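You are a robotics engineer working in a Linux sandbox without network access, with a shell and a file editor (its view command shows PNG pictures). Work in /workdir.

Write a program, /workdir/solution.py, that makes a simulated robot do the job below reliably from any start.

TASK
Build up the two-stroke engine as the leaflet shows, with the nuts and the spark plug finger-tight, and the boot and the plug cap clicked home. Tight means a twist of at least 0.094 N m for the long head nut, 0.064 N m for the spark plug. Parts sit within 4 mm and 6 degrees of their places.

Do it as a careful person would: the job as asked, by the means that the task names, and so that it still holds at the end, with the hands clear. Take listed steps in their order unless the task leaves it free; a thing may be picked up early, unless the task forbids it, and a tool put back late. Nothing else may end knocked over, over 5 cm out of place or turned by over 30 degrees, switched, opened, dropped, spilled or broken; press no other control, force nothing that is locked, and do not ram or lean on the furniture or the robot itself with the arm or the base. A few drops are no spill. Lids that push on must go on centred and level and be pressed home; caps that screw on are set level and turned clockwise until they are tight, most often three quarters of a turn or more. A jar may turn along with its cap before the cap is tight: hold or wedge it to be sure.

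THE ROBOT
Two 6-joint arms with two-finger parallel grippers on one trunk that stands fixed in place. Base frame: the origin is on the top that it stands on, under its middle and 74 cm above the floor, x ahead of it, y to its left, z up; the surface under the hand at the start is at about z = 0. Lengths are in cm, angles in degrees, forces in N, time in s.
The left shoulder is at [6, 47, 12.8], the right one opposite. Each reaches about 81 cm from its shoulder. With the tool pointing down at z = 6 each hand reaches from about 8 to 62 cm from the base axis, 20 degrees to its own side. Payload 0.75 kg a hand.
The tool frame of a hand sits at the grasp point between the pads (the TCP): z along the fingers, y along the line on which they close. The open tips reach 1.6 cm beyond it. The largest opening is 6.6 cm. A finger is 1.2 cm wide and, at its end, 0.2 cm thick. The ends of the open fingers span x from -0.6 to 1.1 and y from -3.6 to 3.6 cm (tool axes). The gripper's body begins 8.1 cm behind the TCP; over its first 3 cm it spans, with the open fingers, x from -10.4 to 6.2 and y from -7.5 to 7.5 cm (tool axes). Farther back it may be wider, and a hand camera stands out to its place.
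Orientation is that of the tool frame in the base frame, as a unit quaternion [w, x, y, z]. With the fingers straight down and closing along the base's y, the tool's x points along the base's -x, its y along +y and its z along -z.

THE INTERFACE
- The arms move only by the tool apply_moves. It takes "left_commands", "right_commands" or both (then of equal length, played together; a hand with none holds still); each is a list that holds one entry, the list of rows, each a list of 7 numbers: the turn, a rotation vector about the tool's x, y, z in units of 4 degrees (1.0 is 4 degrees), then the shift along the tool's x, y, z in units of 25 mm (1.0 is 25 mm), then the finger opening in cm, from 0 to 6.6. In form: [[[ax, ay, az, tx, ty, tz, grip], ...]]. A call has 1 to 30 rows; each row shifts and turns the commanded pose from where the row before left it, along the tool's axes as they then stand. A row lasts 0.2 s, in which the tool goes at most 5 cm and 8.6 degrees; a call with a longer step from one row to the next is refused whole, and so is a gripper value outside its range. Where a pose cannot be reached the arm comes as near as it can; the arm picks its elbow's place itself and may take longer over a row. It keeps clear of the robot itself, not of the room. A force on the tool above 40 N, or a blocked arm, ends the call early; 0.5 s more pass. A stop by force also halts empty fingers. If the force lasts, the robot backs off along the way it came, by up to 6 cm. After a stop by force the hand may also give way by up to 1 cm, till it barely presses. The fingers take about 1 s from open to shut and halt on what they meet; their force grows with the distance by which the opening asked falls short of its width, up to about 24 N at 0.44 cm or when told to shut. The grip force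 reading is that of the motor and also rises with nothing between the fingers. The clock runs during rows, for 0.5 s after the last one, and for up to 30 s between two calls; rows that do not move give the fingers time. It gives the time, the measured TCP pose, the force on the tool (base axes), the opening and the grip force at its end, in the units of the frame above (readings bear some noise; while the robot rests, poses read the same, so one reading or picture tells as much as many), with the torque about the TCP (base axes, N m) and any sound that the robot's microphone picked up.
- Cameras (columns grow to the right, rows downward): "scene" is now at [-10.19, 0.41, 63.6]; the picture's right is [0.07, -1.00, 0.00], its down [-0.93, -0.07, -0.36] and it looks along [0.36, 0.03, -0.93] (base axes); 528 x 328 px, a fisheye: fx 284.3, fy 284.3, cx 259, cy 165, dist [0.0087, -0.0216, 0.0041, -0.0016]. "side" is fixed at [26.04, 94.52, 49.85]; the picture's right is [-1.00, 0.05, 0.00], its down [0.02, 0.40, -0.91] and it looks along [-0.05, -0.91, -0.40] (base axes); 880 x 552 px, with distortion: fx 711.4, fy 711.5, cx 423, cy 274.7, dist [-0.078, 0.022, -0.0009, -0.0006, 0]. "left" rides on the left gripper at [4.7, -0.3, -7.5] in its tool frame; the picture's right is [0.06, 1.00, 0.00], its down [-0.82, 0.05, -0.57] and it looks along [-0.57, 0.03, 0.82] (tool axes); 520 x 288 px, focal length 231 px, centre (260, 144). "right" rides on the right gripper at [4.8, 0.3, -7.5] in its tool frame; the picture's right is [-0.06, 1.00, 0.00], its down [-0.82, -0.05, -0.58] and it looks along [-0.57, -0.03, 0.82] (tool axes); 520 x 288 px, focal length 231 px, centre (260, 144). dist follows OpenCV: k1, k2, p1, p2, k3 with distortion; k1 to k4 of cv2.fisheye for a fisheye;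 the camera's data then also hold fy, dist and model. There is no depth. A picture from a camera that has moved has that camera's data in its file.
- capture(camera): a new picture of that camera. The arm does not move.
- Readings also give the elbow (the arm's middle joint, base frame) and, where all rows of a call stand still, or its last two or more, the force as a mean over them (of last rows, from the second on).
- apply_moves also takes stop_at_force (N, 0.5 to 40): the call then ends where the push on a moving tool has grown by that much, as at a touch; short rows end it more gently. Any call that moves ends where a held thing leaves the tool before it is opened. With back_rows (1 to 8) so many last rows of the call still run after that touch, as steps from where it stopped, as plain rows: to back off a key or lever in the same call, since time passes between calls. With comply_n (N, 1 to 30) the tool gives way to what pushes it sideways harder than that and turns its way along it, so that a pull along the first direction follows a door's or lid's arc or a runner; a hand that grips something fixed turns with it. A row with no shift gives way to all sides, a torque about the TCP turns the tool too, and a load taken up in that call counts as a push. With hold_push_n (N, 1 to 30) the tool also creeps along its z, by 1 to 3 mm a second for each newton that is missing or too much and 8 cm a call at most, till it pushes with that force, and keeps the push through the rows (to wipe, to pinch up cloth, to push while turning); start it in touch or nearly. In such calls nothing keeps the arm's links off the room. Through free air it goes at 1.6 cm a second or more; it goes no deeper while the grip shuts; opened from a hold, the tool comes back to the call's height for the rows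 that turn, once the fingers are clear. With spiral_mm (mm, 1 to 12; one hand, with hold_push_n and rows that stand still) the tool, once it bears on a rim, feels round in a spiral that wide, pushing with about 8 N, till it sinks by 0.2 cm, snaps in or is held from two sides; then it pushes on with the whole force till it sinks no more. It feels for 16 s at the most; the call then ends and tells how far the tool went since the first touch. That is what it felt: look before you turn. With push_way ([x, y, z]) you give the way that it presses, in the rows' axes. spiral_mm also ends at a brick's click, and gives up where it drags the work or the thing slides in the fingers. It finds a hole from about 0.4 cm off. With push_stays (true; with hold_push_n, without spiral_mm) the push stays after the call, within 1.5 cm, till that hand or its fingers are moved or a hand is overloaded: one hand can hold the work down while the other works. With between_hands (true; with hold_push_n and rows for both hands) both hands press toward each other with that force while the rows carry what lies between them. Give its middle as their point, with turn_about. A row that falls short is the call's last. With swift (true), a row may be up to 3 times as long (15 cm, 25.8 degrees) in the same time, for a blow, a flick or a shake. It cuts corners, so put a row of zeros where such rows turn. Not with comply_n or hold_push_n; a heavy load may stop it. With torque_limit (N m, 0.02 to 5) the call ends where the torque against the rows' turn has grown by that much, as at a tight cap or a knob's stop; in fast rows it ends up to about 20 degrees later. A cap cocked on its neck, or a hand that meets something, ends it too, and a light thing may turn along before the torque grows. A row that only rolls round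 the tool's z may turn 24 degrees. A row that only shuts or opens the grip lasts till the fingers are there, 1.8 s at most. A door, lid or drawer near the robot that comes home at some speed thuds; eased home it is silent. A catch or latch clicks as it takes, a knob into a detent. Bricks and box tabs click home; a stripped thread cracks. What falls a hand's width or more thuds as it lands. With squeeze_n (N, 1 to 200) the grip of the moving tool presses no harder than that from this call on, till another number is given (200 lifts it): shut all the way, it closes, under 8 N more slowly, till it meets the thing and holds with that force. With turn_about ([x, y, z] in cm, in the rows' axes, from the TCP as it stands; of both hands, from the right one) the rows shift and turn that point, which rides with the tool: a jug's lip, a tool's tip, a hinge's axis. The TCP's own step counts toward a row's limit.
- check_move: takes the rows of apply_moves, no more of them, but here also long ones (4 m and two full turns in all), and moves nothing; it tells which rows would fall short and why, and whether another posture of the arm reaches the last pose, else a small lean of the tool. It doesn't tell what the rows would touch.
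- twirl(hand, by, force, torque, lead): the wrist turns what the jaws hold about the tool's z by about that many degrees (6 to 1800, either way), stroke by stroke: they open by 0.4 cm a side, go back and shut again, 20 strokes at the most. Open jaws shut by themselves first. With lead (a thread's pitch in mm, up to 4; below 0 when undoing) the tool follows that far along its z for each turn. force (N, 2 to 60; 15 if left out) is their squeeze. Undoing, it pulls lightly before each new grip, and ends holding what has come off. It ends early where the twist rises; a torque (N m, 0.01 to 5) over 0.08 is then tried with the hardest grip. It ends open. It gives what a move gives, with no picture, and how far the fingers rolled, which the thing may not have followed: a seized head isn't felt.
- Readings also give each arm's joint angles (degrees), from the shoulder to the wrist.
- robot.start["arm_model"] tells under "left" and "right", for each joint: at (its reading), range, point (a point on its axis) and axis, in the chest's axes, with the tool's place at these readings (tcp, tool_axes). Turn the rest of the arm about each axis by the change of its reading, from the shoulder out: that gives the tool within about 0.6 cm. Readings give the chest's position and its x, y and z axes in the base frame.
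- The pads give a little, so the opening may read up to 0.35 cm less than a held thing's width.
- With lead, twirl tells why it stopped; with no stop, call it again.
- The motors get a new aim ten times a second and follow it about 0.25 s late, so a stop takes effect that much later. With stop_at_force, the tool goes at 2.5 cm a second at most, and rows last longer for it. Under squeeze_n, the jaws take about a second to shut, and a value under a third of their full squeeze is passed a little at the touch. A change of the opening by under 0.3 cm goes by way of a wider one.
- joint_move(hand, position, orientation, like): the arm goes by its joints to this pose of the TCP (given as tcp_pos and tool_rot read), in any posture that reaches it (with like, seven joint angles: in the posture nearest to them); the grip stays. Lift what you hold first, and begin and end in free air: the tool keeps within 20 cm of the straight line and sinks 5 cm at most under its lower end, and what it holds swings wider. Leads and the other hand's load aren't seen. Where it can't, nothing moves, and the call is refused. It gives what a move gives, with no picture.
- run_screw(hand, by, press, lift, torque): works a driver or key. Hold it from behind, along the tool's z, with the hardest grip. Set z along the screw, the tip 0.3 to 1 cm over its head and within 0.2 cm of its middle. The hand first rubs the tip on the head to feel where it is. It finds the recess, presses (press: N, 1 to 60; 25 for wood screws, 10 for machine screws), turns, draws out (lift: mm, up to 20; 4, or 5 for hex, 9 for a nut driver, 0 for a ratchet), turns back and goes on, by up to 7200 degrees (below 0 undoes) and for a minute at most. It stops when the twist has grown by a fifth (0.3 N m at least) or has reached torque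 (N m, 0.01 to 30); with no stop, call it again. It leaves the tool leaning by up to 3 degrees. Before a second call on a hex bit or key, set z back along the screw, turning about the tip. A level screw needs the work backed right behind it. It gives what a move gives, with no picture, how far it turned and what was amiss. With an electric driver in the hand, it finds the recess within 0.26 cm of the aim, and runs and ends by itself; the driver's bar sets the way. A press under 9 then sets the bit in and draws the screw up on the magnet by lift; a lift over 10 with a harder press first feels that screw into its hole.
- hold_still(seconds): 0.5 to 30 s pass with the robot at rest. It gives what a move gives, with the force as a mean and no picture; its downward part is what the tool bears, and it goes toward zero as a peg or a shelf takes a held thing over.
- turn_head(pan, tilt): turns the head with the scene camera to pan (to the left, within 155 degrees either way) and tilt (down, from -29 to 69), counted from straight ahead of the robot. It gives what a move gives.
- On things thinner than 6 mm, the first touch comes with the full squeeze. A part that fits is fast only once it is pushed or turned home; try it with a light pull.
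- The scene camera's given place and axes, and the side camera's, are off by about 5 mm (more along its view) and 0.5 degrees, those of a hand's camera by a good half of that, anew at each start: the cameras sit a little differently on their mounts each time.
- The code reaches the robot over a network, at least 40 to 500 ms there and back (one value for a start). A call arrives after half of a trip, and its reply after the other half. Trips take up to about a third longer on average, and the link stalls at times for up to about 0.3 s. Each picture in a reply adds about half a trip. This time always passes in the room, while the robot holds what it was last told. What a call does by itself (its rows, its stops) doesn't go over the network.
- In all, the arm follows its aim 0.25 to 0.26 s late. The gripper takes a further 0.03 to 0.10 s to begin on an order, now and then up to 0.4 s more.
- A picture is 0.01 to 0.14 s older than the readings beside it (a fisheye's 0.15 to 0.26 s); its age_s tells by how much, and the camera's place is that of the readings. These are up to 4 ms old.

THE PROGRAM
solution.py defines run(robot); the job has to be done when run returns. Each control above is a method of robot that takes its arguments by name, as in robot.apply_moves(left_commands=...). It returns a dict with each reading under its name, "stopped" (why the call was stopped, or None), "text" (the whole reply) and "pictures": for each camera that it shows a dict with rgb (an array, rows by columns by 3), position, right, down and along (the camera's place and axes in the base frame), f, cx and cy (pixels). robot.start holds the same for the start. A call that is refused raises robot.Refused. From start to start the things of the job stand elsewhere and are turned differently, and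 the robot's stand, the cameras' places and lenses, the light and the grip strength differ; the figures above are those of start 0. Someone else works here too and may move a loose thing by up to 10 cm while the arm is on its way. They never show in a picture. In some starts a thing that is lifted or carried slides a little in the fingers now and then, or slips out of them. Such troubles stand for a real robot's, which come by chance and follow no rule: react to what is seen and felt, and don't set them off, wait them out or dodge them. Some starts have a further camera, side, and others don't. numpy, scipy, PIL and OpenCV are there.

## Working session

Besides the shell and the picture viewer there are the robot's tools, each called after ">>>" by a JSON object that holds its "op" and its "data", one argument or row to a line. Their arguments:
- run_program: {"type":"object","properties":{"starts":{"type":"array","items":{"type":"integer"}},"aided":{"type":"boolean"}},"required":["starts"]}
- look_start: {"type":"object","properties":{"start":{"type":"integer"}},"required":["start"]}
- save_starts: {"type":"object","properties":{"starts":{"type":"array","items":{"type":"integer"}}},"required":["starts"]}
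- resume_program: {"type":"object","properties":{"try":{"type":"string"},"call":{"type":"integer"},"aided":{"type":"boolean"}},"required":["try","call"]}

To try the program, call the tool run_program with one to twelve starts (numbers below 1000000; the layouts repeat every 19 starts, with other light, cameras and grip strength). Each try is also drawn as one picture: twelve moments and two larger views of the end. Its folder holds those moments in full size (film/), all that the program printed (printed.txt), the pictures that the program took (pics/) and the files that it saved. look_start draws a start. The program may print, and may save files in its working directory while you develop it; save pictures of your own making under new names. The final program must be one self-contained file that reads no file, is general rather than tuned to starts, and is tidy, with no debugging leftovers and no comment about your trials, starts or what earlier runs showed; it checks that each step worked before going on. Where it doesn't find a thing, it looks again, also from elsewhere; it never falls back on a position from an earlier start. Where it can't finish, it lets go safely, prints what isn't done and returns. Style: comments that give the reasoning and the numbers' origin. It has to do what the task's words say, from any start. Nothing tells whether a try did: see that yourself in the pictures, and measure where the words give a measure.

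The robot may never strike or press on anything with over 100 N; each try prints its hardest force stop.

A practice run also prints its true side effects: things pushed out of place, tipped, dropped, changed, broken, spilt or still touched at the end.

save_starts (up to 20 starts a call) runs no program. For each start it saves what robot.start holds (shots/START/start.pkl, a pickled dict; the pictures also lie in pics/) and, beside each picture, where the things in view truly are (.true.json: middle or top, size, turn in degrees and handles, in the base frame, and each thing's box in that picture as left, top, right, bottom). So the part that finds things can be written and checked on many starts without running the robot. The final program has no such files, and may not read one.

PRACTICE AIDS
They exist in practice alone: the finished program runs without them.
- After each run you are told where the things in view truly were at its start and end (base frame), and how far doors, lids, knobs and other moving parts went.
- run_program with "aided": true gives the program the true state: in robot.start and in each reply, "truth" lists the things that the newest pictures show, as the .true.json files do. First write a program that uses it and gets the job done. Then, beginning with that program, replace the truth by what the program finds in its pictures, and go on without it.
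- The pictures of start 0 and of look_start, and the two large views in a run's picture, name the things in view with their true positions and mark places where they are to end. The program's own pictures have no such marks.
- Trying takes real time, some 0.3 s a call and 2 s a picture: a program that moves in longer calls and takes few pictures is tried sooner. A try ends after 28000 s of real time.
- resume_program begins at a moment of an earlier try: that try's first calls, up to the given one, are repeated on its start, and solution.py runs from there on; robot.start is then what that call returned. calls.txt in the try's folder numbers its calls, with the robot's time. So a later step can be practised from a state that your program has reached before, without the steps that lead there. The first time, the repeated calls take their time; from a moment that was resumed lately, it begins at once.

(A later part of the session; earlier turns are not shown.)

```bash
cd /workdir; cat src/a_geometry.py src/b_vision.py
```

```text
import functools
import itertools
from dataclasses import dataclass

import cv2
import numpy as np
from scipy.spatial import ConvexHull, cKDTree
from scipy.spatial.transform import Rotation

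# ======================================================================================
# Poses. A pose is a 4 x 4 matrix; lengths are in cm and angles in degrees throughout.
# ======================================================================================

X, Y, Z = np.eye(3)


def unit(v):
    return v / np.maximum(np.linalg.norm(v, axis=-1, keepdims=True), 1e-12)


def turn(rotvec):
    """The rotation matrix of a rotation vector in degrees."""
    return cv2.Rodrigues(np.radians(np.asarray(rotvec, float)))[0]


def rotvec(R):
    return np.degrees(Rotation.from_matrix(R[:3, :3]).as_rotvec())


def pose(p=(0, 0, 0), R=None):
    T = np.eye(4)
    T[:3, 3] = p
    if R is not None:
        T[:3, :3] = R
    return T


def inv(T):
    return pose(-T[:3, :3].T @ T[:3, 3], T[:3, :3].T)


def place(T, points):
    return np.asarray(points, float) @ T[:3, :3].T + T[:3, 3]


def nudged(T, d):
    """T shifted by d[:3] and turned about its own origin by d[3:], both in the outer axes."""
    return pose(T[:3, 3] + d[:3], turn(d[3:]) @ T[:3, :3])


def offset(T, T0):
    """The d for which nudged(T0, d) is T."""
    return np.r_[T[:3, 3] - T0[:3, 3], rotvec(T[:3, :3] @ T0[:3, :3].T)]


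def angle(a, b):
    return np.degrees(np.arccos(np.clip(unit(a) @ unit(b), -1, 1)))


def swing(a, b):
    """The shortest rotation that takes the direction a to b."""
    return turn(unit(np.cross(a, b)) * angle(a, b))


# ======================================================================================
# Shapes. Every thing is a set of convex solids, some with bores along the thing's z.
# ======================================================================================

def thinned(points, spacing):
    """The first of the points in each cube of that size."""
    return points[np.sort(np.unique(np.floor(points / spacing), axis=0, return_index=True)[1])]


class Solid:
    """The convex hull of some points. bores are (x, y, radius); paint names the colour."""

    def __init__(self, points, paint, bores=(), edged=True):
        self.hull = hull = ConvexHull(points)
        self.points = np.asarray(points, float)[hull.vertices]
        self.paint, self.bores, self.edged = paint, bores, edged
        self.planes = np.unique(hull.equations.round(5), axis=0)
        self.low, self.high = self.points.min(0), self.points.max(0)

    def edges(self, step):
        """Rows of point, direction, the two faces' normals and length along every edge."""
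        hull, rows = self.hull, []
        for i, j in itertools.product(range(len(hull.simplices)), range(3)):
            other = hull.neighbors[i, j]
            n1, n2 = hull.equations[i, :3], hull.equations[other, :3]
            if other < i or n1 @ n2 > 0.9999:
                continue
            a, b = hull.points[np.delete(hull.simplices[i], j)]
            length = np.linalg.norm(b - a)
            count = int(np.ceil(length / step))
            rows += [[*(a + (b - a) * (k + 0.5) / count), *(b - a) / length, *n1, *n2, length / count]
                     for k in range(count)]
        for x, y, r in self.bores:
            count = max(16, int(2 * np.pi * r / step))
            for (z, n), a in itertools.product(((self.low[2], -1), (self.high[2], 1)),
                                               np.arange(count) * 2 * np.pi / count):
                c, s = np.cos(a), np.sin(a)
                rows.append([x + r * c, y + r * s, z, -s, c, 0, 0, 0, n, -c, -s, 0, 2 * np.pi * r / count])
        return np.array(rows)

    def skin(self, spacing):
        """Points all over the surface, at most about spacing apart, corners first."""
        points = [self.points]
        for corners in self.hull.points[self.hull.simplices]:
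            a, b, c = corners[np.argsort(-np.linalg.norm(corners[[1, 2, 0]] - corners[[2, 0, 1]], axis=1))]
            u, v = np.meshgrid(*(np.linspace(0, 1, 2 + int(2 * np.linalg.norm(p - a) / spacing)) for p in (b, c)))
            u, v = u[u + v < 1.001], v[u + v < 1.001]
            points.append(a + np.outer(u, b - a) + np.outer(v, c - a))
        return thinned(np.vstack(points), spacing)

    def entry(self, eye, rays):
        """How far along each ray, in units of its length, it enters the solid (inf: never)."""
        with np.errstate(divide="ignore", invalid="ignore"):
            a, b = (self.low - eye) / rays, (self.high - eye) / rays
            near = np.nonzero(np.minimum(a, b).max(1) <= np.maximum(a, b).min(1))[0]
            result = np.full(len(rays), np.inf)
            if not len(near):
                return result
            slope = rays[near] @ self.planes[:, :3].T
            t = -(self.planes[:, :3] @ eye + self.planes[:, 3]) / slope
        enter = np.where(slope < 0, t, 0).max(1)
        leave = np.where(slope >= 0, t, np.inf).min(1)
        for x, y, r in self.bores:
            o, d = eye[:2] - (x, y), rays[near, :2]
            a, b = (d * d).sum(1) + 1e-12, d @ o
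            root = np.sqrt(np.maximum(b * b - a * (o @ o - r * r), 0))
            enter = np.where((enter > (-b - root) / a) & (enter < (root - b) / a), (root - b) / a, enter)
        result[near] = np.where(enter < leave, enter, np.inf)
        return result


def ring(r, sides=24, x=0, y=0, phase=0):
    a = np.arange(sides) * 2 * np.pi / sides + np.radians(phase)
    return np.c_[x + r * np.cos(a), y + r * np.sin(a)]


def prism(outline, z0, z1, paint, **more):
    return Solid([(x, y, z) for x, y in outline for z in (z0, z1)], paint, **more)


def box(x0, x1, y0, y1, z0, z1, paint, **more):
    return prism([(x0, y0), (x1, y0), (x1, y1), (x0, y1)], z0, z1, paint, **more)


def plate(width, length, corner, z0, z1, paint, **more):
    """A plate about the z axis, width along x and length along y, with round corners."""
    arc = ring(corner, 20)[:6] + (width / 2 - corner, length / 2 - corner)
    return prism([p * s for p in arc for s in ((1, 1), (1, -1), (-1, 1), (-1, -1))], z0, z1, paint, **more)


def lathe(profile, paint, at=(0, 0), sides=24, axis=2, phase=0, **more):
    """A turned solid from (radius, height) pairs; with axis 0 it lies along x, at (y, z)."""
    points = np.array([(x, y, h) for r, h in profile for x, y in ring(r, sides, *at, phase)])
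    return Solid(points if axis == 2 else points[:, [2, 0, 1]], paint, **more)


def rod(r, h0, h1, paint, at=(0, 0), **more):
    return lathe([(r, h0), (r, h1)], paint, at, **more)


class Shape:
    """Solids in one frame, with their edges sampled every step cm."""

    def __init__(self, solids, step=0.25):
        self.solids = solids
        parts = [s.edges(step) if s.edged else np.zeros((0, 13)) for s in solids]
        rows = np.vstack(parts)
        self.owner = np.repeat(np.arange(len(parts)), [len(p) for p in parts])
        self.edge, self.tangent, self.n1, self.n2 = (rows[:, i:i + 3] for i in (0, 3, 6, 9))
        self.length = rows[:, 12]
        # Faces that meet at over 37 degrees show a crease; flatter edges show only as an outline.
        self.crease = (self.n1 * self.n2).sum(1) < 0.8
        self.points = np.vstack([s.points for s in solids])
        self.low, self.high = self.points.min(0), self.points.max(0)
        self.middle, self.radius = (self.low + self.high) / 2, np.linalg.norm(self.high - self.low) / 2

    @functools.cache
    def skin(self, spacing):
        return thinned(np.vstack([s.skin(spacing) for s in self.solids]), spacing)

    def facing(self, eye):
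        """The numbers of the edge samples that can show from eye (in the shape's frame)."""
        a, b = ((eye - self.edge) * self.n1).sum(1) > 0, ((eye - self.edge) * self.n2).sum(1) > 0
        return np.nonzero((a != b) | (self.crease & a))[0]

    def entry(self, eye, rays):
        """The distance to the first solid on each ray, and that solid's number."""
        depth, which = np.full(len(rays), np.inf), np.zeros(len(rays), int)
        with np.errstate(divide="ignore", invalid="ignore"):
            a, b = (self.low - eye) / rays, (self.high - eye) / rays
        near = np.nonzero(np.minimum(a, b).max(1) <= np.maximum(a, b).min(1))[0]
        if len(near):
            each = np.array([s.entry(eye, rays[near]) for s in self.solids])
            depth[near], which[near] = each.min(0), each.argmin(0)
        return depth, which


# ======================================================================================
# Fitting shapes to pictures by their edges.
# ======================================================================================

def sample(image, uv):
    """Bilinear values of a float32 image at uv (any leading shape); 0 outside it."""
    flat = uv.reshape(-1, 2).astype(np.float32)
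    rows = -(-len(flat) // 1024)
    grid = np.resize(flat, (rows, 1024, 2))
    values = cv2.remap(image, grid, None, cv2.INTER_LINEAR)
    return values.reshape(rows * 1024, -1)[:len(flat)].reshape(*uv.shape[:-1], -1)


class View:
    """One picture, with its lens, its camera's pose T and its edge maps."""

    def __init__(self, picture):
        self.rgb = picture["rgb"]
        self.size = np.array(self.rgb.shape[1::-1])
        self.f = np.array([picture["f"], picture.get("fy", picture["f"])])
        self.centre = np.array([picture["cx"], picture["cy"]]) - 0.5
        self.fisheye = picture["dist"] if picture.get("model") == "fisheye" else None
        u, _, vt = np.linalg.svd(np.array([picture["right"], picture["down"], picture["along"]]).T)
        self.T = pose(picture["position"], u @ vt)
        # The root lifts the dark parts' edges; dividing by the mean takes out the exposure.
        self.tone = np.sqrt(self.rgb.astype(np.float32) + 6)
        self.tone *= 10 / self.tone.mean()
        smooth = cv2.GaussianBlur(self.tone, (0, 0), 0.6)
        self.gx, self.gy = (cv2.Scharr(smooth, -1, *d, scale=1 / 32) for d in ((1, 0), (0, 1)))
        # Each pixel's edge direction as a doubled angle, of length 1 at a strong edge. Summed
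        # along a model's edges this rewards agreement and comes to nothing on mere clutter.
        xx, xy, yy = ((a * b).mean(2) for a, b in ((self.gx, self.gx), (self.gx, self.gy), (self.gy, self.gy)))
        self.grain = {0: np.dstack([xx - yy, 2 * xy]) / (xx + yy + 0.25 ** 2)[..., None]}

    def project(self, Q):
        """Pixels of points given in the camera's frame."""
        if self.fisheye is None:
            return Q[..., :2] / np.maximum(Q[..., 2:], 0.01) * self.f + self.centre
        r = np.maximum(np.linalg.norm(Q[..., :2], axis=-1, keepdims=True), 1e-9)
        a = np.arctan2(r, Q[..., 2:])
        return Q[..., :2] / r * a * np.polyval([*self.fisheye[::-1], 1], a * a) * self.f + self.centre

    def rays(self, uv):
        """Unit rays through pixels, in the camera's frame."""
        n = (np.asarray(uv, float) - self.centre) / self.f
        if self.fisheye is not None:
            r = np.maximum(np.linalg.norm(n, axis=-1, keepdims=True), 1e-9)
            a = r
            for _ in range(5):
                a = r / np.polyval([*self.fisheye[::-1], 1], a * a)
            n = n / r * np.tan(np.minimum(a, 1.5))
        return unit(np.concatenate([n, np.ones_like(n[..., :1])], -1))

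    def inside(self, uv, border=2):
        return ((uv > border) & (uv < self.size - 1 - border)).all(-1)

    def agreement(self, uv, normal, blur=0):
        """How well the picture's edges at uv lie across the given normals, from -1 to 1."""
        if blur not in self.grain:
            self.grain[blur] = cv2.GaussianBlur(self.grain[0], (0, 0), blur)
        e = sample(self.grain[blur], uv)
        return e[..., 0] * (normal[..., 0] ** 2 - normal[..., 1] ** 2) + e[..., 1] * 2 * normal[..., 0] * normal[..., 1]

    def nearest_edges(self, uv, normal, reach):
        """Along each normal, the offset in pixels to the likeliest edge within reach, and its weight."""
        t = np.arange(-np.ceil(reach * 2 + 1), np.ceil(reach * 2 + 1) + 1) / 2
        at = uv[:, None] + normal[:, None] * t[:, None]
        gx, gy = sample(self.gx, at), sample(self.gy, at)
        nx, ny = normal[:, None, :1], normal[:, None, 1:]
        across = np.sqrt(((gx * nx + gy * ny) ** 2).mean(2))
        along = np.sqrt(((gy * nx - gx * ny) ** 2).mean(2))
        before, here, after = across[:, :-2], across[:, 1:-1], across[:, 2:]
        clean = np.maximum(here - 1.5 * along[:, 1:-1], 0)
        merit = (here > before) * (here >= after) * clean / (clean + 0.5) * np.exp(-(t[1:-1] / reach) ** 2)
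        best = np.arange(len(uv)), merit.argmax(1)
        peak = 0.25 * (before - after)[best] / np.minimum((before + after - 2 * here)[best], -1e-6)
        weight = (merit[best] > 0) * clean[best] ** 2 / (clean[best] ** 2 + 0.2 ** 2)
        return t[1:-1][best[1]] + np.clip(peak, -0.5, 0.5), weight


class Outline:
    """The edges of a shape that show in a view, given its pose T and those of the things that
    may hide it (pairs of shape and pose), all in the camera's frame."""

    def __init__(self, view, shape, T, others=(), limit=1500):
        self.view = view
        eye = inv(T)[:3, 3]
        k = shape.facing(eye)
        k = k[shape.length[k] > 0]
        Q = place(T, shape.edge[k])
        k = k[(Q[:, 2] > 1) & view.inside(view.project(Q))]
        sparse = max(1, len(k) // (3 * limit))
        k = k[::sparse]
        # An edge counts as hidden by what lies over 0.6 mm in front of it.
        rays = shape.edge[k] - eye
        k = k[shape.entry(eye, rays)[0] > 1 - 0.06 / np.linalg.norm(rays, axis=1)]
        for other, To in others:
            back = inv(To)
            rays = place(T, shape.edge[k]) @ back[:3, :3].T
            k = k[other.entry(back[:3, 3], rays)[0] > 1 - 0.15 / np.linalg.norm(rays, axis=1)]
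        stride = 1 + len(k) // limit
        self.index = k = k[::stride]
        self.points, self.tangent = shape.edge[k], shape.tangent[k]
        # Each sample's weight is the number of pixels of edge that it stands for.
        self.weight = self.seen(T)[3] * shape.length[k] * stride * sparse

    def seen(self, T):
        """Points in the camera's frame, pixels, normals and pixels per cm; T may be many poses."""
        Rt = np.swapaxes(T[..., :3, :3], -1, -2)
        Q = self.points @ Rt + T[..., None, :3, 3]
        uv = self.view.project(Q)
        d = (self.view.project(Q + 0.01 * self.tangent @ Rt) - uv) / 0.01
        return Q, uv, unit(d[..., ::-1] * (1, -1)), np.linalg.norm(d, axis=-1)

    def score(self, T, blur=0):
        """The share of the outline that the picture bears out at the pose or poses T."""
        if not len(self.points):
            return np.zeros(T.shape[:-2])
        _, uv, normal, _ = self.seen(T)
        return self.view.agreement(uv, normal, blur) @ self.weight / (self.weight.sum() + 10)

    def misfit(self, T, reach):
        """Offsets to the picture's edges, their weights, and their change with a nudge of T."""
        if not len(self.points):
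            return np.zeros(0), np.zeros(0), np.zeros((0, 6))
        Q, uv, normal, _ = self.seen(T)
        gap, weight = self.view.nearest_edges(uv, normal, reach)
        by_shift = np.stack([((self.view.project(Q + 1e-3 * a) - uv) * normal).sum(1) / 1e-3 for a in np.eye(3)], 1)
        by_turn = np.radians(np.cross(Q - T[:3, 3], by_shift))
        # Neighbouring pixels err together: 6 px of edge count as one measure, good to 0.5 px.
        return gap, weight * self.weight / (6 * 0.5 ** 2), np.hstack([by_shift, by_turn])


def refine(outline, T, d, information, reaches):
    """Robust least squares for the nudge d that lays T's outline on the picture's edges, when
    it is believed beforehand to be zero with that information. Returns d and its information."""
    for reach in reaches:
        gap, weight, J = outline.misfit(nudged(T, d), reach)
        step = np.zeros(6)
        for _ in range(4):
            w = weight / (1 + ((gap - J @ step) / (0.35 * reach)) ** 2) ** 2
            H = information + J.T @ (J * w[:, None])
            step = np.linalg.solve(H, J.T @ (w * gap) - information @ d)
        d = d + step
    return d, H


def slight(T, T0):
    """offset(T, T0) for poses that hardly differ."""
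    D = T[:3, :3] @ T0[:3, :3].T
    return np.r_[T[:3, 3] - T0[:3, 3], np.degrees([D[2, 1], D[0, 2], D[1, 0]])]


def many_nudged(T, d):
    out = np.tile(T, (len(d), 1, 1))
    out[:, :3, :3] = Rotation.from_rotvec(d[:, 3:], degrees=True).as_matrix() @ T[:3, :3]
    out[:, :3, 3] += d[:, :3]
    return out


def search(score, covariance, count=1200, keep=4, blurs=(3, 2, 1.2, 0.7)):
    """The best few of many random nudges, bred over rounds on ever sharper edge maps.
    score(nudges, blur) rates them; they are drawn from the given covariance."""
    rng = np.random.default_rng(0)
    root = np.linalg.cholesky(covariance + 1e-10 * np.eye(len(covariance)))
    z = 1.2 * rng.normal(size=(count, len(root)))
    z[0] = 0
    for i, blur in enumerate(blurs):
        merit = score(z @ root.T, blur)
        order = np.argsort(-merit * np.exp(-0.015 * (z * z).sum(1)))
        if i == len(blurs) - 1:
            return z[order[:keep]] @ root.T
        best = z[order[:count // 40]]
        z = np.vstack([best, np.repeat(best, 20, 0) + 0.45 * 0.55 ** i * rng.normal(size=(20 * len(best), len(root)))])
```

```bash
cd /workdir; cat src/c_things.py src/d_belief.py
```

```text
# ======================================================================================
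# The things, measured from close pictures. A part's frame has its origin under its middle and
# the base frame's axes when the part sits in its place; the engine's is on the table under the bore.
# ======================================================================================

STUDS = [(2.1, 2.5), (-2.1, -2.5), (2.1, -2.5), (-2.1, 2.5)]    # crosswise, the order for the nuts
MAT_LOW, MAT_HIGH = np.array([-12, -38, 0]), np.array([14, 38, 0.9])
DECK, STUD_TOP, INLET = 11.2, 22.05, (0, 8.4, 8.57)


def crankcase():
    case = dict(paint="grey", axis=0, sides=32)
    solids = [box(-6.5, 6.5, -11, 11, 0.9, 1.58, "blue"), box(-2.94, 2.94, -3.5, 3.5, 8, DECK, "grey"),
              rod(4.44, -3.55, 3.55, at=(0, 6.16), **case), rod(3.82, -5.52, -3.68, at=(0, 6.16), **case),
              rod(2.86, -3.2, 3.2, at=(-7.18, 4.96), **case), rod(1.91, 12.37, 15.9, "grey", sides=32),
              rod(2.07, DECK - 0.1, DECK + 0.01, "grey", sides=32),
              rod(0.8, DECK, 12.4, "grey", edged=False), rod(1.2, 3.5, 5.6, at=(0, 6.16), edged=False, **case)]
    # The inlet block is four walls round the pocket's floor.
    solids += [box(x0, x1, y0, y1, 1.58, top, "grey") for x0, x1, y0, y1, top in (
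        (-2.36, 2.36, 3, 7.08, INLET[2]), (-2.36, 2.36, 9.73, 10.77, INLET[2]), (-1.53, 1.53, 7.08, 9.73, 5.9),
        (-2.36, -1.53, 7.08, 9.73, INLET[2]), (1.53, 2.36, 7.08, 9.73, INLET[2]))]
    solids += [rod(0.28, DECK, STUD_TOP, "grey", at, sides=16) for at in STUDS]
    solids += [rod(0.64, 1.58, 2.07, "grey", (x, y), sides=12) for x in (-5.2, 5.2) for y in (-9.7, 9.7)]
    return Shape(solids, 0.2)


def bench():
    """The mat, and on it the crankcase's stops and the wooden holders and pegs."""
    solids = [box(*np.c_[MAT_LOW, MAT_HIGH].flat, "mat"), rod(1.3, 0.9, 2.3, "wood", (6.5, -29), bores=[(6.5, -29, 0.7)]),
              rod(0.45, 0.9, 1.25, "wood", (6.5, -34.5), sides=12)]
    for s in (-1, 1):
        solids += [box(6.62 * s, 8.07 * s, -5, 5, 0.9, 1.55, "wood"), box(-3.5, 3.5, 11.13 * s, 12.6 * s, 0.9, 1.55, "wood"),
                   box(-7.7, -4.3, 20 + 1.5 * s, 20 + 2.1 * s, 0.9, 3.4, "wood")]
    for y in (-17.5, -22.5, -27.5, -32.5):
        solids += [rod(r, 0.9, top, "wood", (x, y), sides=12) for r, top, x in ((0.5, 1.8, -7.5), (0.24, 2.2, -7.5), (0.22, 1.25, -1.5))]
    return Shape(solids, 0.3)


def leaflet():
    """An A3 card that leans back by 30 degrees on its stand; its origin is at the lower edge."""
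    face = [(x, y, z) for y in (-21.2, 21.2) for x, z in ((0, 0.18), (15.24, 26.3), (15.26, 26.29), (0.02, 0.17))]
    return Shape([Solid(face, "grey"), box(0.3, 17, -21.2, 21.2, 0, 0.2, "grey", edged=False),
                  Solid([(x, y, z) for y in (-19, 19) for x, z in ((0.5, 0.1), (17, 0.1), (13, 21))], "grey", edged=False)], 0.4)


def holes(bore, stud):
    return [(0, 0, bore)] + [(x, y, stud) for x, y in STUDS]


def barrel():
    def stub(r, y0, y1):
        return Solid([(x, y, z) for x, z in ring(r, 24, 0, 2.03) for y in (y0, y1)], "grey")
    solids = [plate(5.8, 6.8, 0.6, 6.2, 6.6, "grey", bores=holes(2.02, 0.36)), plate(5.8, 6.8, 0.6, 0, 0.6, "grey"),
              stub(1.29, -3, -6.23), stub(1.53, -6.23, -6.8)]
    for i in range(6):
        fin = plate(5.8, 10.4, 0.9, 5.38 - 0.84 * i, 5.68 - 0.84 * i, "grey")
        # The three lower fins stop short of the exhaust stub.
        solids.append(fin if i < 3 else Solid(fin.points + np.outer(fin.points[:, 1] < 0, 1.8 * Y), "grey"))
    return Shape(solids + [box(-2.4, 2.4, -2.9, 2.9, 0.3, 6.15, "grey", edged=False)], 0.2)


def head():
    bores = holes(0.72, 0.37)
    solids = [plate(5.75, 10.35, 0.75, 0, 1.1, "grey"), rod(1.14, 1.1, 2.8, "grey", bores=bores[:1])]
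    solids += [rod(0.8, 1.1, 2.8, "grey", bore[:2], bores=[bore]) for bore in bores[1:]]
    fins = [(-2.72, 2.72, y) for y in (1.35, 3.69, 4.34, 4.98)] + [(-1.4, 1.4, 2.5), (0.9, 2.72, 0.45), (-2.72, -0.9, 0.45)]
    return Shape(solids + [box(x0, x1, s * y - 0.12, s * y + 0.12, 1.1, 2.7, "grey") for x0, x1, y in fins for s in (-1, 1)], 0.2)


def reed():
    wedge = [(1.37 * x, half * y, z) for x in (-1, 1) for y in (-1, 1) for half, z in ((1.12, 2.47), (1.12, 1.72), (0.2, 0))]
    return Shape([box(-2.17, 2.17, -2.24, 2.24, 2.47, 3.52, "blue"), Solid(wedge, "blue"),
                  lathe([(1.03, 3.52), (1.03, 4.6), (0.83, 4.8)], "blue")], 0.15)


def boot():
    return Shape([rod(1.6, 0, 3.2, "grey", bores=[(0, 0, 1.15)]), rod(1.68, 0.38, 1.12, "grey", bores=[(0, 0, 1.6)])], 0.15)


def plug():
    return Shape([rod(0.62, 0, 1.1, "grey"), rod(0.94, 1.1, 1.35, "grey"), rod(0.76, 1.35, 1.6, "grey"),
                  rod(0.91, 1.6, 2.7, "grey", sides=6), rod(0.54, 2.7, 5.72, "grey"), rod(0.26, 5.72, 6.65, "grey", sides=16)], 0.1)


def cap():
    dome = [(0.92 * np.cos(a), 4.35 + np.sin(a)) for a in np.radians([0, 25, 50, 75])]
    return Shape([lathe([(0.92, 0)] + dome, "red")], 0.1)


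def finger(side):
    """A finger in the tool's frame with the jaws shut. Its pad toes in by 6 degrees, so that the
    tip pinches first. Only the long edges near the tip are sharp enough to fit."""
    def section(z):
        return [(x, side * y, z) for x in (-0.11 - 0.36 * (1.6 - z), 0.87 + 0.197 * (1.6 - z))
                for y in (-0.018 + 0.1007 * (1.6 - z), 0.15 + 0.4515 * (1.6 - z))]
    shape = Shape([Solid(section(1.6) + section(-3.2), "grey"),
                   box(-2.6, 2.65, 0.4 * side, 2.9 * side, -6.2, -4.2, "grey", edged=False),
                   Solid(section(-3.1) + section(-4.5), "grey", edged=False)], 0.1)
    x, y, z = np.abs(shape.edge[:, 0] - 0.38), np.abs(shape.edge[:, 1]), shape.edge[:, 2]
    outer = y > 0.1 + 0.3 * (1.6 - z)
    shape.length = shape.length * (z > -2.2) * ((z > 1.55) | (x > 0.4) & (outer == (shape.edge[:, 0] > 0.38)))
    return shape


CRANKCASE, BENCH, LEAFLET, FINGERS = crankcase(), bench(), leaflet(), {side: finger(side) for side in (-1, 1)}
SHAPES = {"reed block": reed(), "boot": boot(), "barrel": barrel(), "head": head(), "spark plug": plug(), "plug cap": cap(),
          "green gasket": Shape([plate(5.8, 7.0, 0.6, 0, 0.16, "green", bores=holes(2.12, 0.41))], 0.15),
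          "copper gasket": Shape([plate(5.8, 6.6, 0.6, 0, 0.16, "copper", bores=holes(2.12, 0.41))], 0.15),
          "washer": Shape([rod(0.745, 0, 0.28, "brass", sides=32, bores=[(0, 0, 0.34)])], 0.08),
          "nut": Shape([rod(0.745, 0, 2.2, "grey", sides=6)], 0.08)}
WEIGHTS = {"barrel": 4.0, "head": 2.0, "reed block": 0.4, "spark plug": 0.4}    # N; the others are slight


# ======================================================================================
# What is known: one Kalman filter over the things' poses and the arms' and cameras' errors.
# ======================================================================================

def spread(shift, tilt, rise=None, yaw=None):
    """The covariance of a nudge from its deviations; those along and about z may differ."""
    return np.diag([shift, shift, shift if rise is None else rise, tilt, tilt, tilt if yaw is None else yaw]) ** 2.0


class Unknown:
    """A pose, or six joint angles, with its six rows in the filter."""

    def __init__(self, belief, value, covariance):
        self.belief, self.rows = belief, np.arange(6) + len(belief.covariance)
        belief.covariance = np.pad(belief.covariance, (0, 6))
        belief.unknowns.append(self)
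        self.reset(value, covariance)

    @property
    def covariance(self):
        return self.belief.covariance[np.ix_(self.rows, self.rows)]

    def reset(self, value, covariance):
        self.value = value
        self.loosen(covariance, keep=0)

    def loosen(self, covariance, keep=1.0):
        """Add doubt, after scaling the old error by keep."""
        self.belief.covariance[self.rows] *= keep
        self.belief.covariance[:, self.rows] *= keep
        self.belief.covariance[np.ix_(self.rows, self.rows)] += covariance

    def shifted(self, d):
        return self.value + d if self.value.ndim == 1 else nudged(self.value, d)


class Belief:
    def __init__(self):
        self.unknowns, self.covariance = [], np.zeros((0, 0))

    def linear(self, chain, unknowns):
        """The pose chain(), its change with the unknowns that it depends on, and its covariance."""
        T, J = chain(), np.zeros((6, len(self.covariance)))
        for unknown in unknowns:
            value = unknown.value
            for row, d in zip(unknown.rows, 1e-4 * np.eye(6)):
                unknown.value = unknown.shifted(d)
                J[:, row] = slight(chain(), T) / 1e-4
                unknown.value = value
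        return T, J, J @ self.covariance @ J.T

    def learn(self, chain, unknowns, d, H):
        """Take in a fit which found chain() to be nudged by d, with the information H in all."""
        T0, J, covariance = self.linear(chain, unknowns)
        gained, values = H - np.linalg.inv(covariance), [u.value for u in self.unknowns]
        change, reached = np.zeros(len(self.covariance)), np.zeros(6)
        # The first errors are some degrees, too much for one linear step.
        for _ in range(1 + 2 * (np.abs(d).max() > 0.3)):
            if change.any():
                T, J, covariance = self.linear(chain, unknowns)
                reached = offset(T, T0)
            gain = self.covariance @ J.T @ np.linalg.inv(np.eye(6) + gained @ covariance)
            change = gain @ (H @ d - gained @ (reached - J @ change))
            for unknown, value in zip(self.unknowns, values):
                unknown.value = value
                unknown.value = unknown.shifted(change[unknown.rows])
        self.covariance = self.covariance - gain @ gained @ J @ self.covariance
        self.covariance = (self.covariance + self.covariance.T) / 2


class Thing(Unknown):
    """A thing with its pose: in the base frame, or in the tool's frame while a hand holds it."""

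    def __init__(self, belief, name, shape, T, covariance):
        super().__init__(belief, T, covariance)
        self.name, self.shape, self.hand, self.built_in = name, shape, None, False
        self.weight = WEIGHTS.get(name, 0.1)

    @property
    def T(self):
        return self.hand.tool() @ self.value if self.hand else self.value

    @property
    def middle(self):
        return place(self.T, self.shape.middle)
```

```bash
cd /workdir; cat src/e_arm.py
```

```text
# ======================================================================================
# An arm. Its joints stick, so it is steered joint by joint, each aim leading by the friction.
# ======================================================================================

# From the arm's model: shoulder to elbow (set off by CROOK degrees), on to the wrist, on to the TCP.
UPPER_ARM, CROOK, FOREARM, HAND = 30.594, 11.31, 30.0, 20.0
# The joints' ranges, less a margin and less the stretched elbow and straight wrist.
JOINT_LOW, JOINT_HIGH = np.array([[-170, -99, 28, -168, 12, -169], [170, 66, 170, 168, 122, 169]])
DOWN = np.diag([-1.0, 1, -1])
WIDE = 6.6
PINCH = np.array([0.38, 0, 1.2])    # the middle of the pads' tips, in the tool's frame
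STIFFNESS = np.array([3.6, 3.6, 3.2, 0.45, 0.55, 0.31])    # N m for a degree that a joint trails its aim
JITTER = np.array([0.07, 0.09, 0.11, 0.13, 0.13, 0.1])    # degrees by which a joint's short move misses
# What a joint's aim must lead it by, in degrees: four shares of the arm's weight that the motors
# don't bear, six pulls that change with the posture, and six frictions. Each arm learns its own.
DRAG = np.r_[0.2, 0.55, 0.4, -0.08, np.zeros(6), 0.28, 0.45, 0.42, 0.15, 0.15, 0.28]
DRAG_SPREAD = np.r_[0.15, 0.2, 0.15, 0.08, np.full(6, 0.2), 0.08, 0.12, 0.12, 0.07, 0.07, 0.07]


def about(axis, degrees):
    """Rotation matrices about one axis for any number of angles."""
    K = np.cross(np.eye(3), axis)
    a = np.radians(degrees)[..., None, None]
    return np.eye(3) + np.sin(a) * K + (1 - np.cos(a)) * (K @ K)


def forward(shoulder, q):
    """The tool's poses and the elbow's places for joint angles q (..., 6)."""
    waist = about(Z, q[..., 0])
    elbow = shoulder + UPPER_ARM * (waist @ about(Y, q[..., 1] + CROOK))[..., 2]
    forearm = waist @ about(Y, q[..., 1] + q[..., 2])
    T = np.tile(np.eye(4), (*q.shape[:-1], 1, 1))
    T[..., :3, :3] = forearm @ about(Z, q[..., 3]) @ about(Y, q[..., 4]) @ about(Z, q[..., 5])
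    T[..., :3, 3] = elbow + FOREARM * forearm[..., 2] + HAND * T[..., :3, 2]
    return T, elbow


def inverse(shoulder, T):
    """Joint angles, elbow up, for the tool's poses T (..., 4, 4); out of reach it is stretched."""
    def arc(y, x):
        return np.degrees(np.arctan2(y, x))

    def corner(side, other, opposite):
        return np.degrees(np.arccos(np.clip((side ** 2 + other ** 2 - opposite ** 2) / (2 * side * other), -1, 1)))
    x, y, z = np.moveaxis(T[..., :3, 3] - HAND * T[..., :3, 2] - shoulder, -1, 0)
    reach, lean = np.sqrt(x * x + y * y + z * z), arc(np.hypot(x, y), z)
    upper, fore = lean - corner(UPPER_ARM, reach, FOREARM) - CROOK, lean + corner(FOREARM, reach, UPPER_ARM)
    M = np.swapaxes(about(Z, arc(y, x)) @ about(Y, fore), -1, -2) @ T[..., :3, :3]
    return np.stack([arc(y, x), upper, fore - upper, arc(M[..., 1, 2], M[..., 0, 2]),
                     arc(np.hypot(M[..., 0, 2], M[..., 1, 2]), M[..., 2, 2]), arc(M[..., 2, 1], -M[..., 2, 0])], -1)


def leeway(q):
    """Degrees to the nearest joint's limit; below zero the angles cannot be taken up."""
    return np.minimum(q - JOINT_LOW, JOINT_HIGH - q).min(-1)


def read_pose(reply, side):
    w, x, y, z = reply[side + "_tool_rot"]
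    return pose(reply[side + "_tcp_pos"], Rotation.from_quat([x, y, z, w]).as_matrix())


class Arm:
    def __init__(self, robot, side, belief):
        self.robot, self.side, self.load = robot, side, None
        self.shoulder = np.array([6, 47 if side == "left" else -47, 12.8])
        # The true hand is off its readings by a constant error in each joint, a shift of the
        # base, and a small rest that changes with the posture. The camera sits a little off, too.
        self.errors = Unknown(belief, np.zeros(6), 1.8 ** 2 * np.eye(6))
        self.base = Unknown(belief, np.eye(4), spread(0.25, 0.03))
        self.rest = Unknown(belief, np.zeros(6), spread(0.05, 0.12))
        camera = View(robot.start["pictures"][side]).T
        self.mount = Unknown(belief, inv(read_pose(robot.start, side)) @ camera, spread(0.3, 0.35))
        self.unknowns = [self.errors, self.base, self.rest, self.mount]
        self.drag, self.drag_doubt = DRAG.copy(), np.diag(DRAG_SPREAD ** 2)
        self.q, self.grip = None, WIDE
        self.note(robot.start)
        self.aim, self.adrift = self.q, True

    def note(self, reply):
        """Take the joint angles from a reply; the TCP's reading is the finer one and trims them."""
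        self.reply, self.width = reply, reply[self.side + "_grip_width"]
        self.force, self.torque = (np.array(reply[self.side + key]) for key in ("_wrist_force", "_ft_torque"))
        q = np.delete(reply[self.side + "_joint angles"], 2)
        if self.side == "left":
            q = q * (-1, 1, 1, -1, 1, -1)
        T = forward(self.shoulder, q)[0]
        weights = 1 / np.array([0.015] * 3 + [0.06] * 3)
        J, gap = self.jacobian(q, np.zeros(3)) * weights[:, None], offset(read_pose(reply, self.side), T) * weights
        q = q + np.linalg.solve(J.T @ J + np.eye(6) / 0.04 ** 2, J.T @ gap)
        if self.q is not None:
            keep = np.exp(-np.linalg.norm(q - self.q) / 25)
            self.rest.value = self.rest.value * keep
            self.rest.loosen((1 - keep ** 2) * spread(0.05, 0.12), keep)
            keep = np.r_[np.ones(4), np.full(6, 0.99 * keep ** 0.4), np.ones(6)]
            self.drag = self.drag * keep
            self.drag_doubt = self.drag_doubt * np.outer(keep, keep) + np.diag((1 - keep ** 2) * DRAG_SPREAD ** 2)
        self.q = q

    def jacobian(self, q, point):
        """The nudge of a point of the tool for one degree of each joint."""
        T = forward(self.shoulder, q + np.vstack([np.zeros(6), 1e-4 * np.eye(6)]))[0] @ pose(point)
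        return np.array([slight(moved, T[0]) for moved in T[1:]]).T / 1e-4

    def tool(self):
        """The true pose of the tool, as far as it is known."""
        return nudged(self.base.value @ forward(self.shoulder, self.q + self.errors.value)[0], self.rest.value)

    def camera(self):
        return self.tool() @ self.mount.value

    def joints(self, T):
        """The readings at which the tool truly has the pose or poses T."""
        T = np.array(T)
        T[..., :3, 3] -= self.rest.value[:3]
        T[..., :3, :3] = turn(-self.rest.value[3:]) @ T[..., :3, :3]
        return inverse(self.shoulder, inv(self.base.value) @ T) - self.errors.value

    def send(self, aims, **options):
        """Play one row for each aim, more where a step is too long. False if it was cut short."""
        rows = []
        for aim in aims:
            ends = forward(self.shoulder, np.array([self.aim, aim]))[0]
            d = offset(ends[1], ends[0])
            parts = 1 + int(max(np.linalg.norm(d[:3]) / 4.6, np.linalg.norm(d[3:]) / 8))
            T = forward(self.shoulder, np.linspace(self.aim, aim, parts + 1))[0]
            for step in np.linalg.inv(T[:-1]) @ T[1:]:
                rows.append([*map(float, rotvec(step) / 4), *map(float, step[:3, 3] / 2.5), float(self.grip)])
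            self.aim = aim
        for i in range(0, len(rows), 30):
            reply = self.robot.apply_moves(**{self.side + "_commands": [rows[i:i + 30]]}, **options)
            self.note(reply)
            if reply["stopped"] or "short" in reply["text"]:
                # The robot has put its aim somewhere near the hand, we don't know just where.
                self.aim, self.adrift = self.q, True
                return False
        return True

    def sync(self):
        """In free air, a joint move to where the hand is makes its aim known again."""
        T = forward(self.shoulder, self.q)[0]
        x, y, z, w = Rotation.from_matrix(T[:3, :3]).as_quat()
        self.aim, self.adrift = self.q, False
        self.note(self.robot.joint_move(hand=self.side, position=T[:3, 3].tolist(), orientation=[w, x, y, z]))

    def drag_terms(self, q, way):
        """The factors of the drag's entries for each joint, at q and moving that way (-1, 0 or 1)."""
        T, elbow = forward(self.shoulder, q + np.vstack([np.zeros(6), 1e-3 * np.eye(6)]))
        heights = np.c_[elbow[:, 2] / 30, (T[:, 2, 3] - HAND * T[:, 2, 2]) / 30, T[:, 2, 2], T[:, 2, 0]]
        levers = (heights[1:] - heights[0]) / np.radians(1e-3)
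        levers[:3, 2:] *= STIFFNESS[4] / STIFFNESS[1]
        return np.c_[levers, np.eye(6), np.diag(way)]

    def lead(self, q, way=np.zeros(6), push=np.zeros(6)):
        """How far the aims must lead q for the hand to bear its load and give a push (N and N m)."""
        wrench = np.r_[(push[:3] + (self.load.weight if self.load else 0) * Z) * np.degrees(0.01), push[3:]]
        return self.drag_terms(q, way) @ self.drag + wrench @ self.jacobian(q, PINCH) / STIFFNESS

    def follow(self, path, push=None, **options):
        """Take the joints through path, a row for each entry, and end with no lead for friction
        left, so that they do not creep on. With no push it is free air, where a miss teaches the drag."""
        steps = np.diff(path, axis=0, prepend=[self.q])
        ways = np.sign(steps) * (np.abs(steps) > 0.003)
        wrench = np.zeros(6) if push is None else np.asarray(push, float)
        aims = [q + self.lead(q, way, wrench) for q, way in zip(path, ways)]
        done = self.send([*aims, aims[-1], path[-1] + self.lead(path[-1], push=wrench)], **options)
        if done and push is None:
            moved = ways[-1] != 0
            A, miss = self.drag_terms(self.q, ways[-1])[moved], (aims[-1] - self.q - self.lead(self.q, ways[-1]))[moved]
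            gain = self.drag_doubt @ A.T @ np.linalg.inv(A @ self.drag_doubt @ A.T + 0.15 ** 2 * np.eye(len(A)))
            self.drag, self.drag_doubt = self.drag + gain @ np.clip(miss, -0.7, 0.7), self.drag_doubt - gain @ A @ self.drag_doubt
        return done

    def line(self, T, speed=1.0, **options):
        """Move the tool straight to T by speed cm a row, slowing at the end."""
        here = self.tool()
        d = offset(T, here)
        count = 1 + int(1.5 * max(np.linalg.norm(d[:3]), np.linalg.norm(d[3:]) / 4) / speed)
        shares = np.sin(np.linspace(0, np.pi / 2, count + 1)[1:])
        return self.follow(self.joints(many_nudged(here, np.outer(shares, d))), **options)

    def gap(self, T, point):
        return offset(T @ pose(point), self.tool() @ pose(point))

    def step(self, T, point, tolerance, **options):
        """Move a point of the tool, and its axes, toward where they are in T. tolerance holds six
        lengths and angles that count alike. Every joint that moves ends a little off, so only those
        move that are expected to do more good than harm. False if there are none."""
        gap = self.gap(T, point) / tolerance
        J = self.jacobian(self.q + self.errors.value, point) / np.array(tolerance)[:, None]
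        best, change = gap @ gap - 0.5, None
        for chosen in list(itertools.product((0, 1), repeat=6))[1:]:
            turns = np.linalg.lstsq(J * chosen, gap, rcond=None)[0]
            loss = ((gap - J @ turns) ** 2).sum() + ((JITTER * J * chosen) ** 2).sum()
            if loss < best:
                best, change = loss, turns * chosen
        return change is not None and self.follow([self.q + 0.6 * change, self.q + change], **options)

    def settle(self, T, point, tolerance, tries=6):
        """Take steps till the point is within tolerance or none would help. Returns the gap left."""
        for _ in range(tries):
            if np.abs(self.gap(T, point) / tolerance).max() < 1 or not self.step(T, point, tolerance):
                break
        return self.gap(T, point)

    def jaws(self, opening, **options):
        self.grip = float(np.clip(opening, 0, WIDE))
        return self.send([self.aim] * 2, **options)
```

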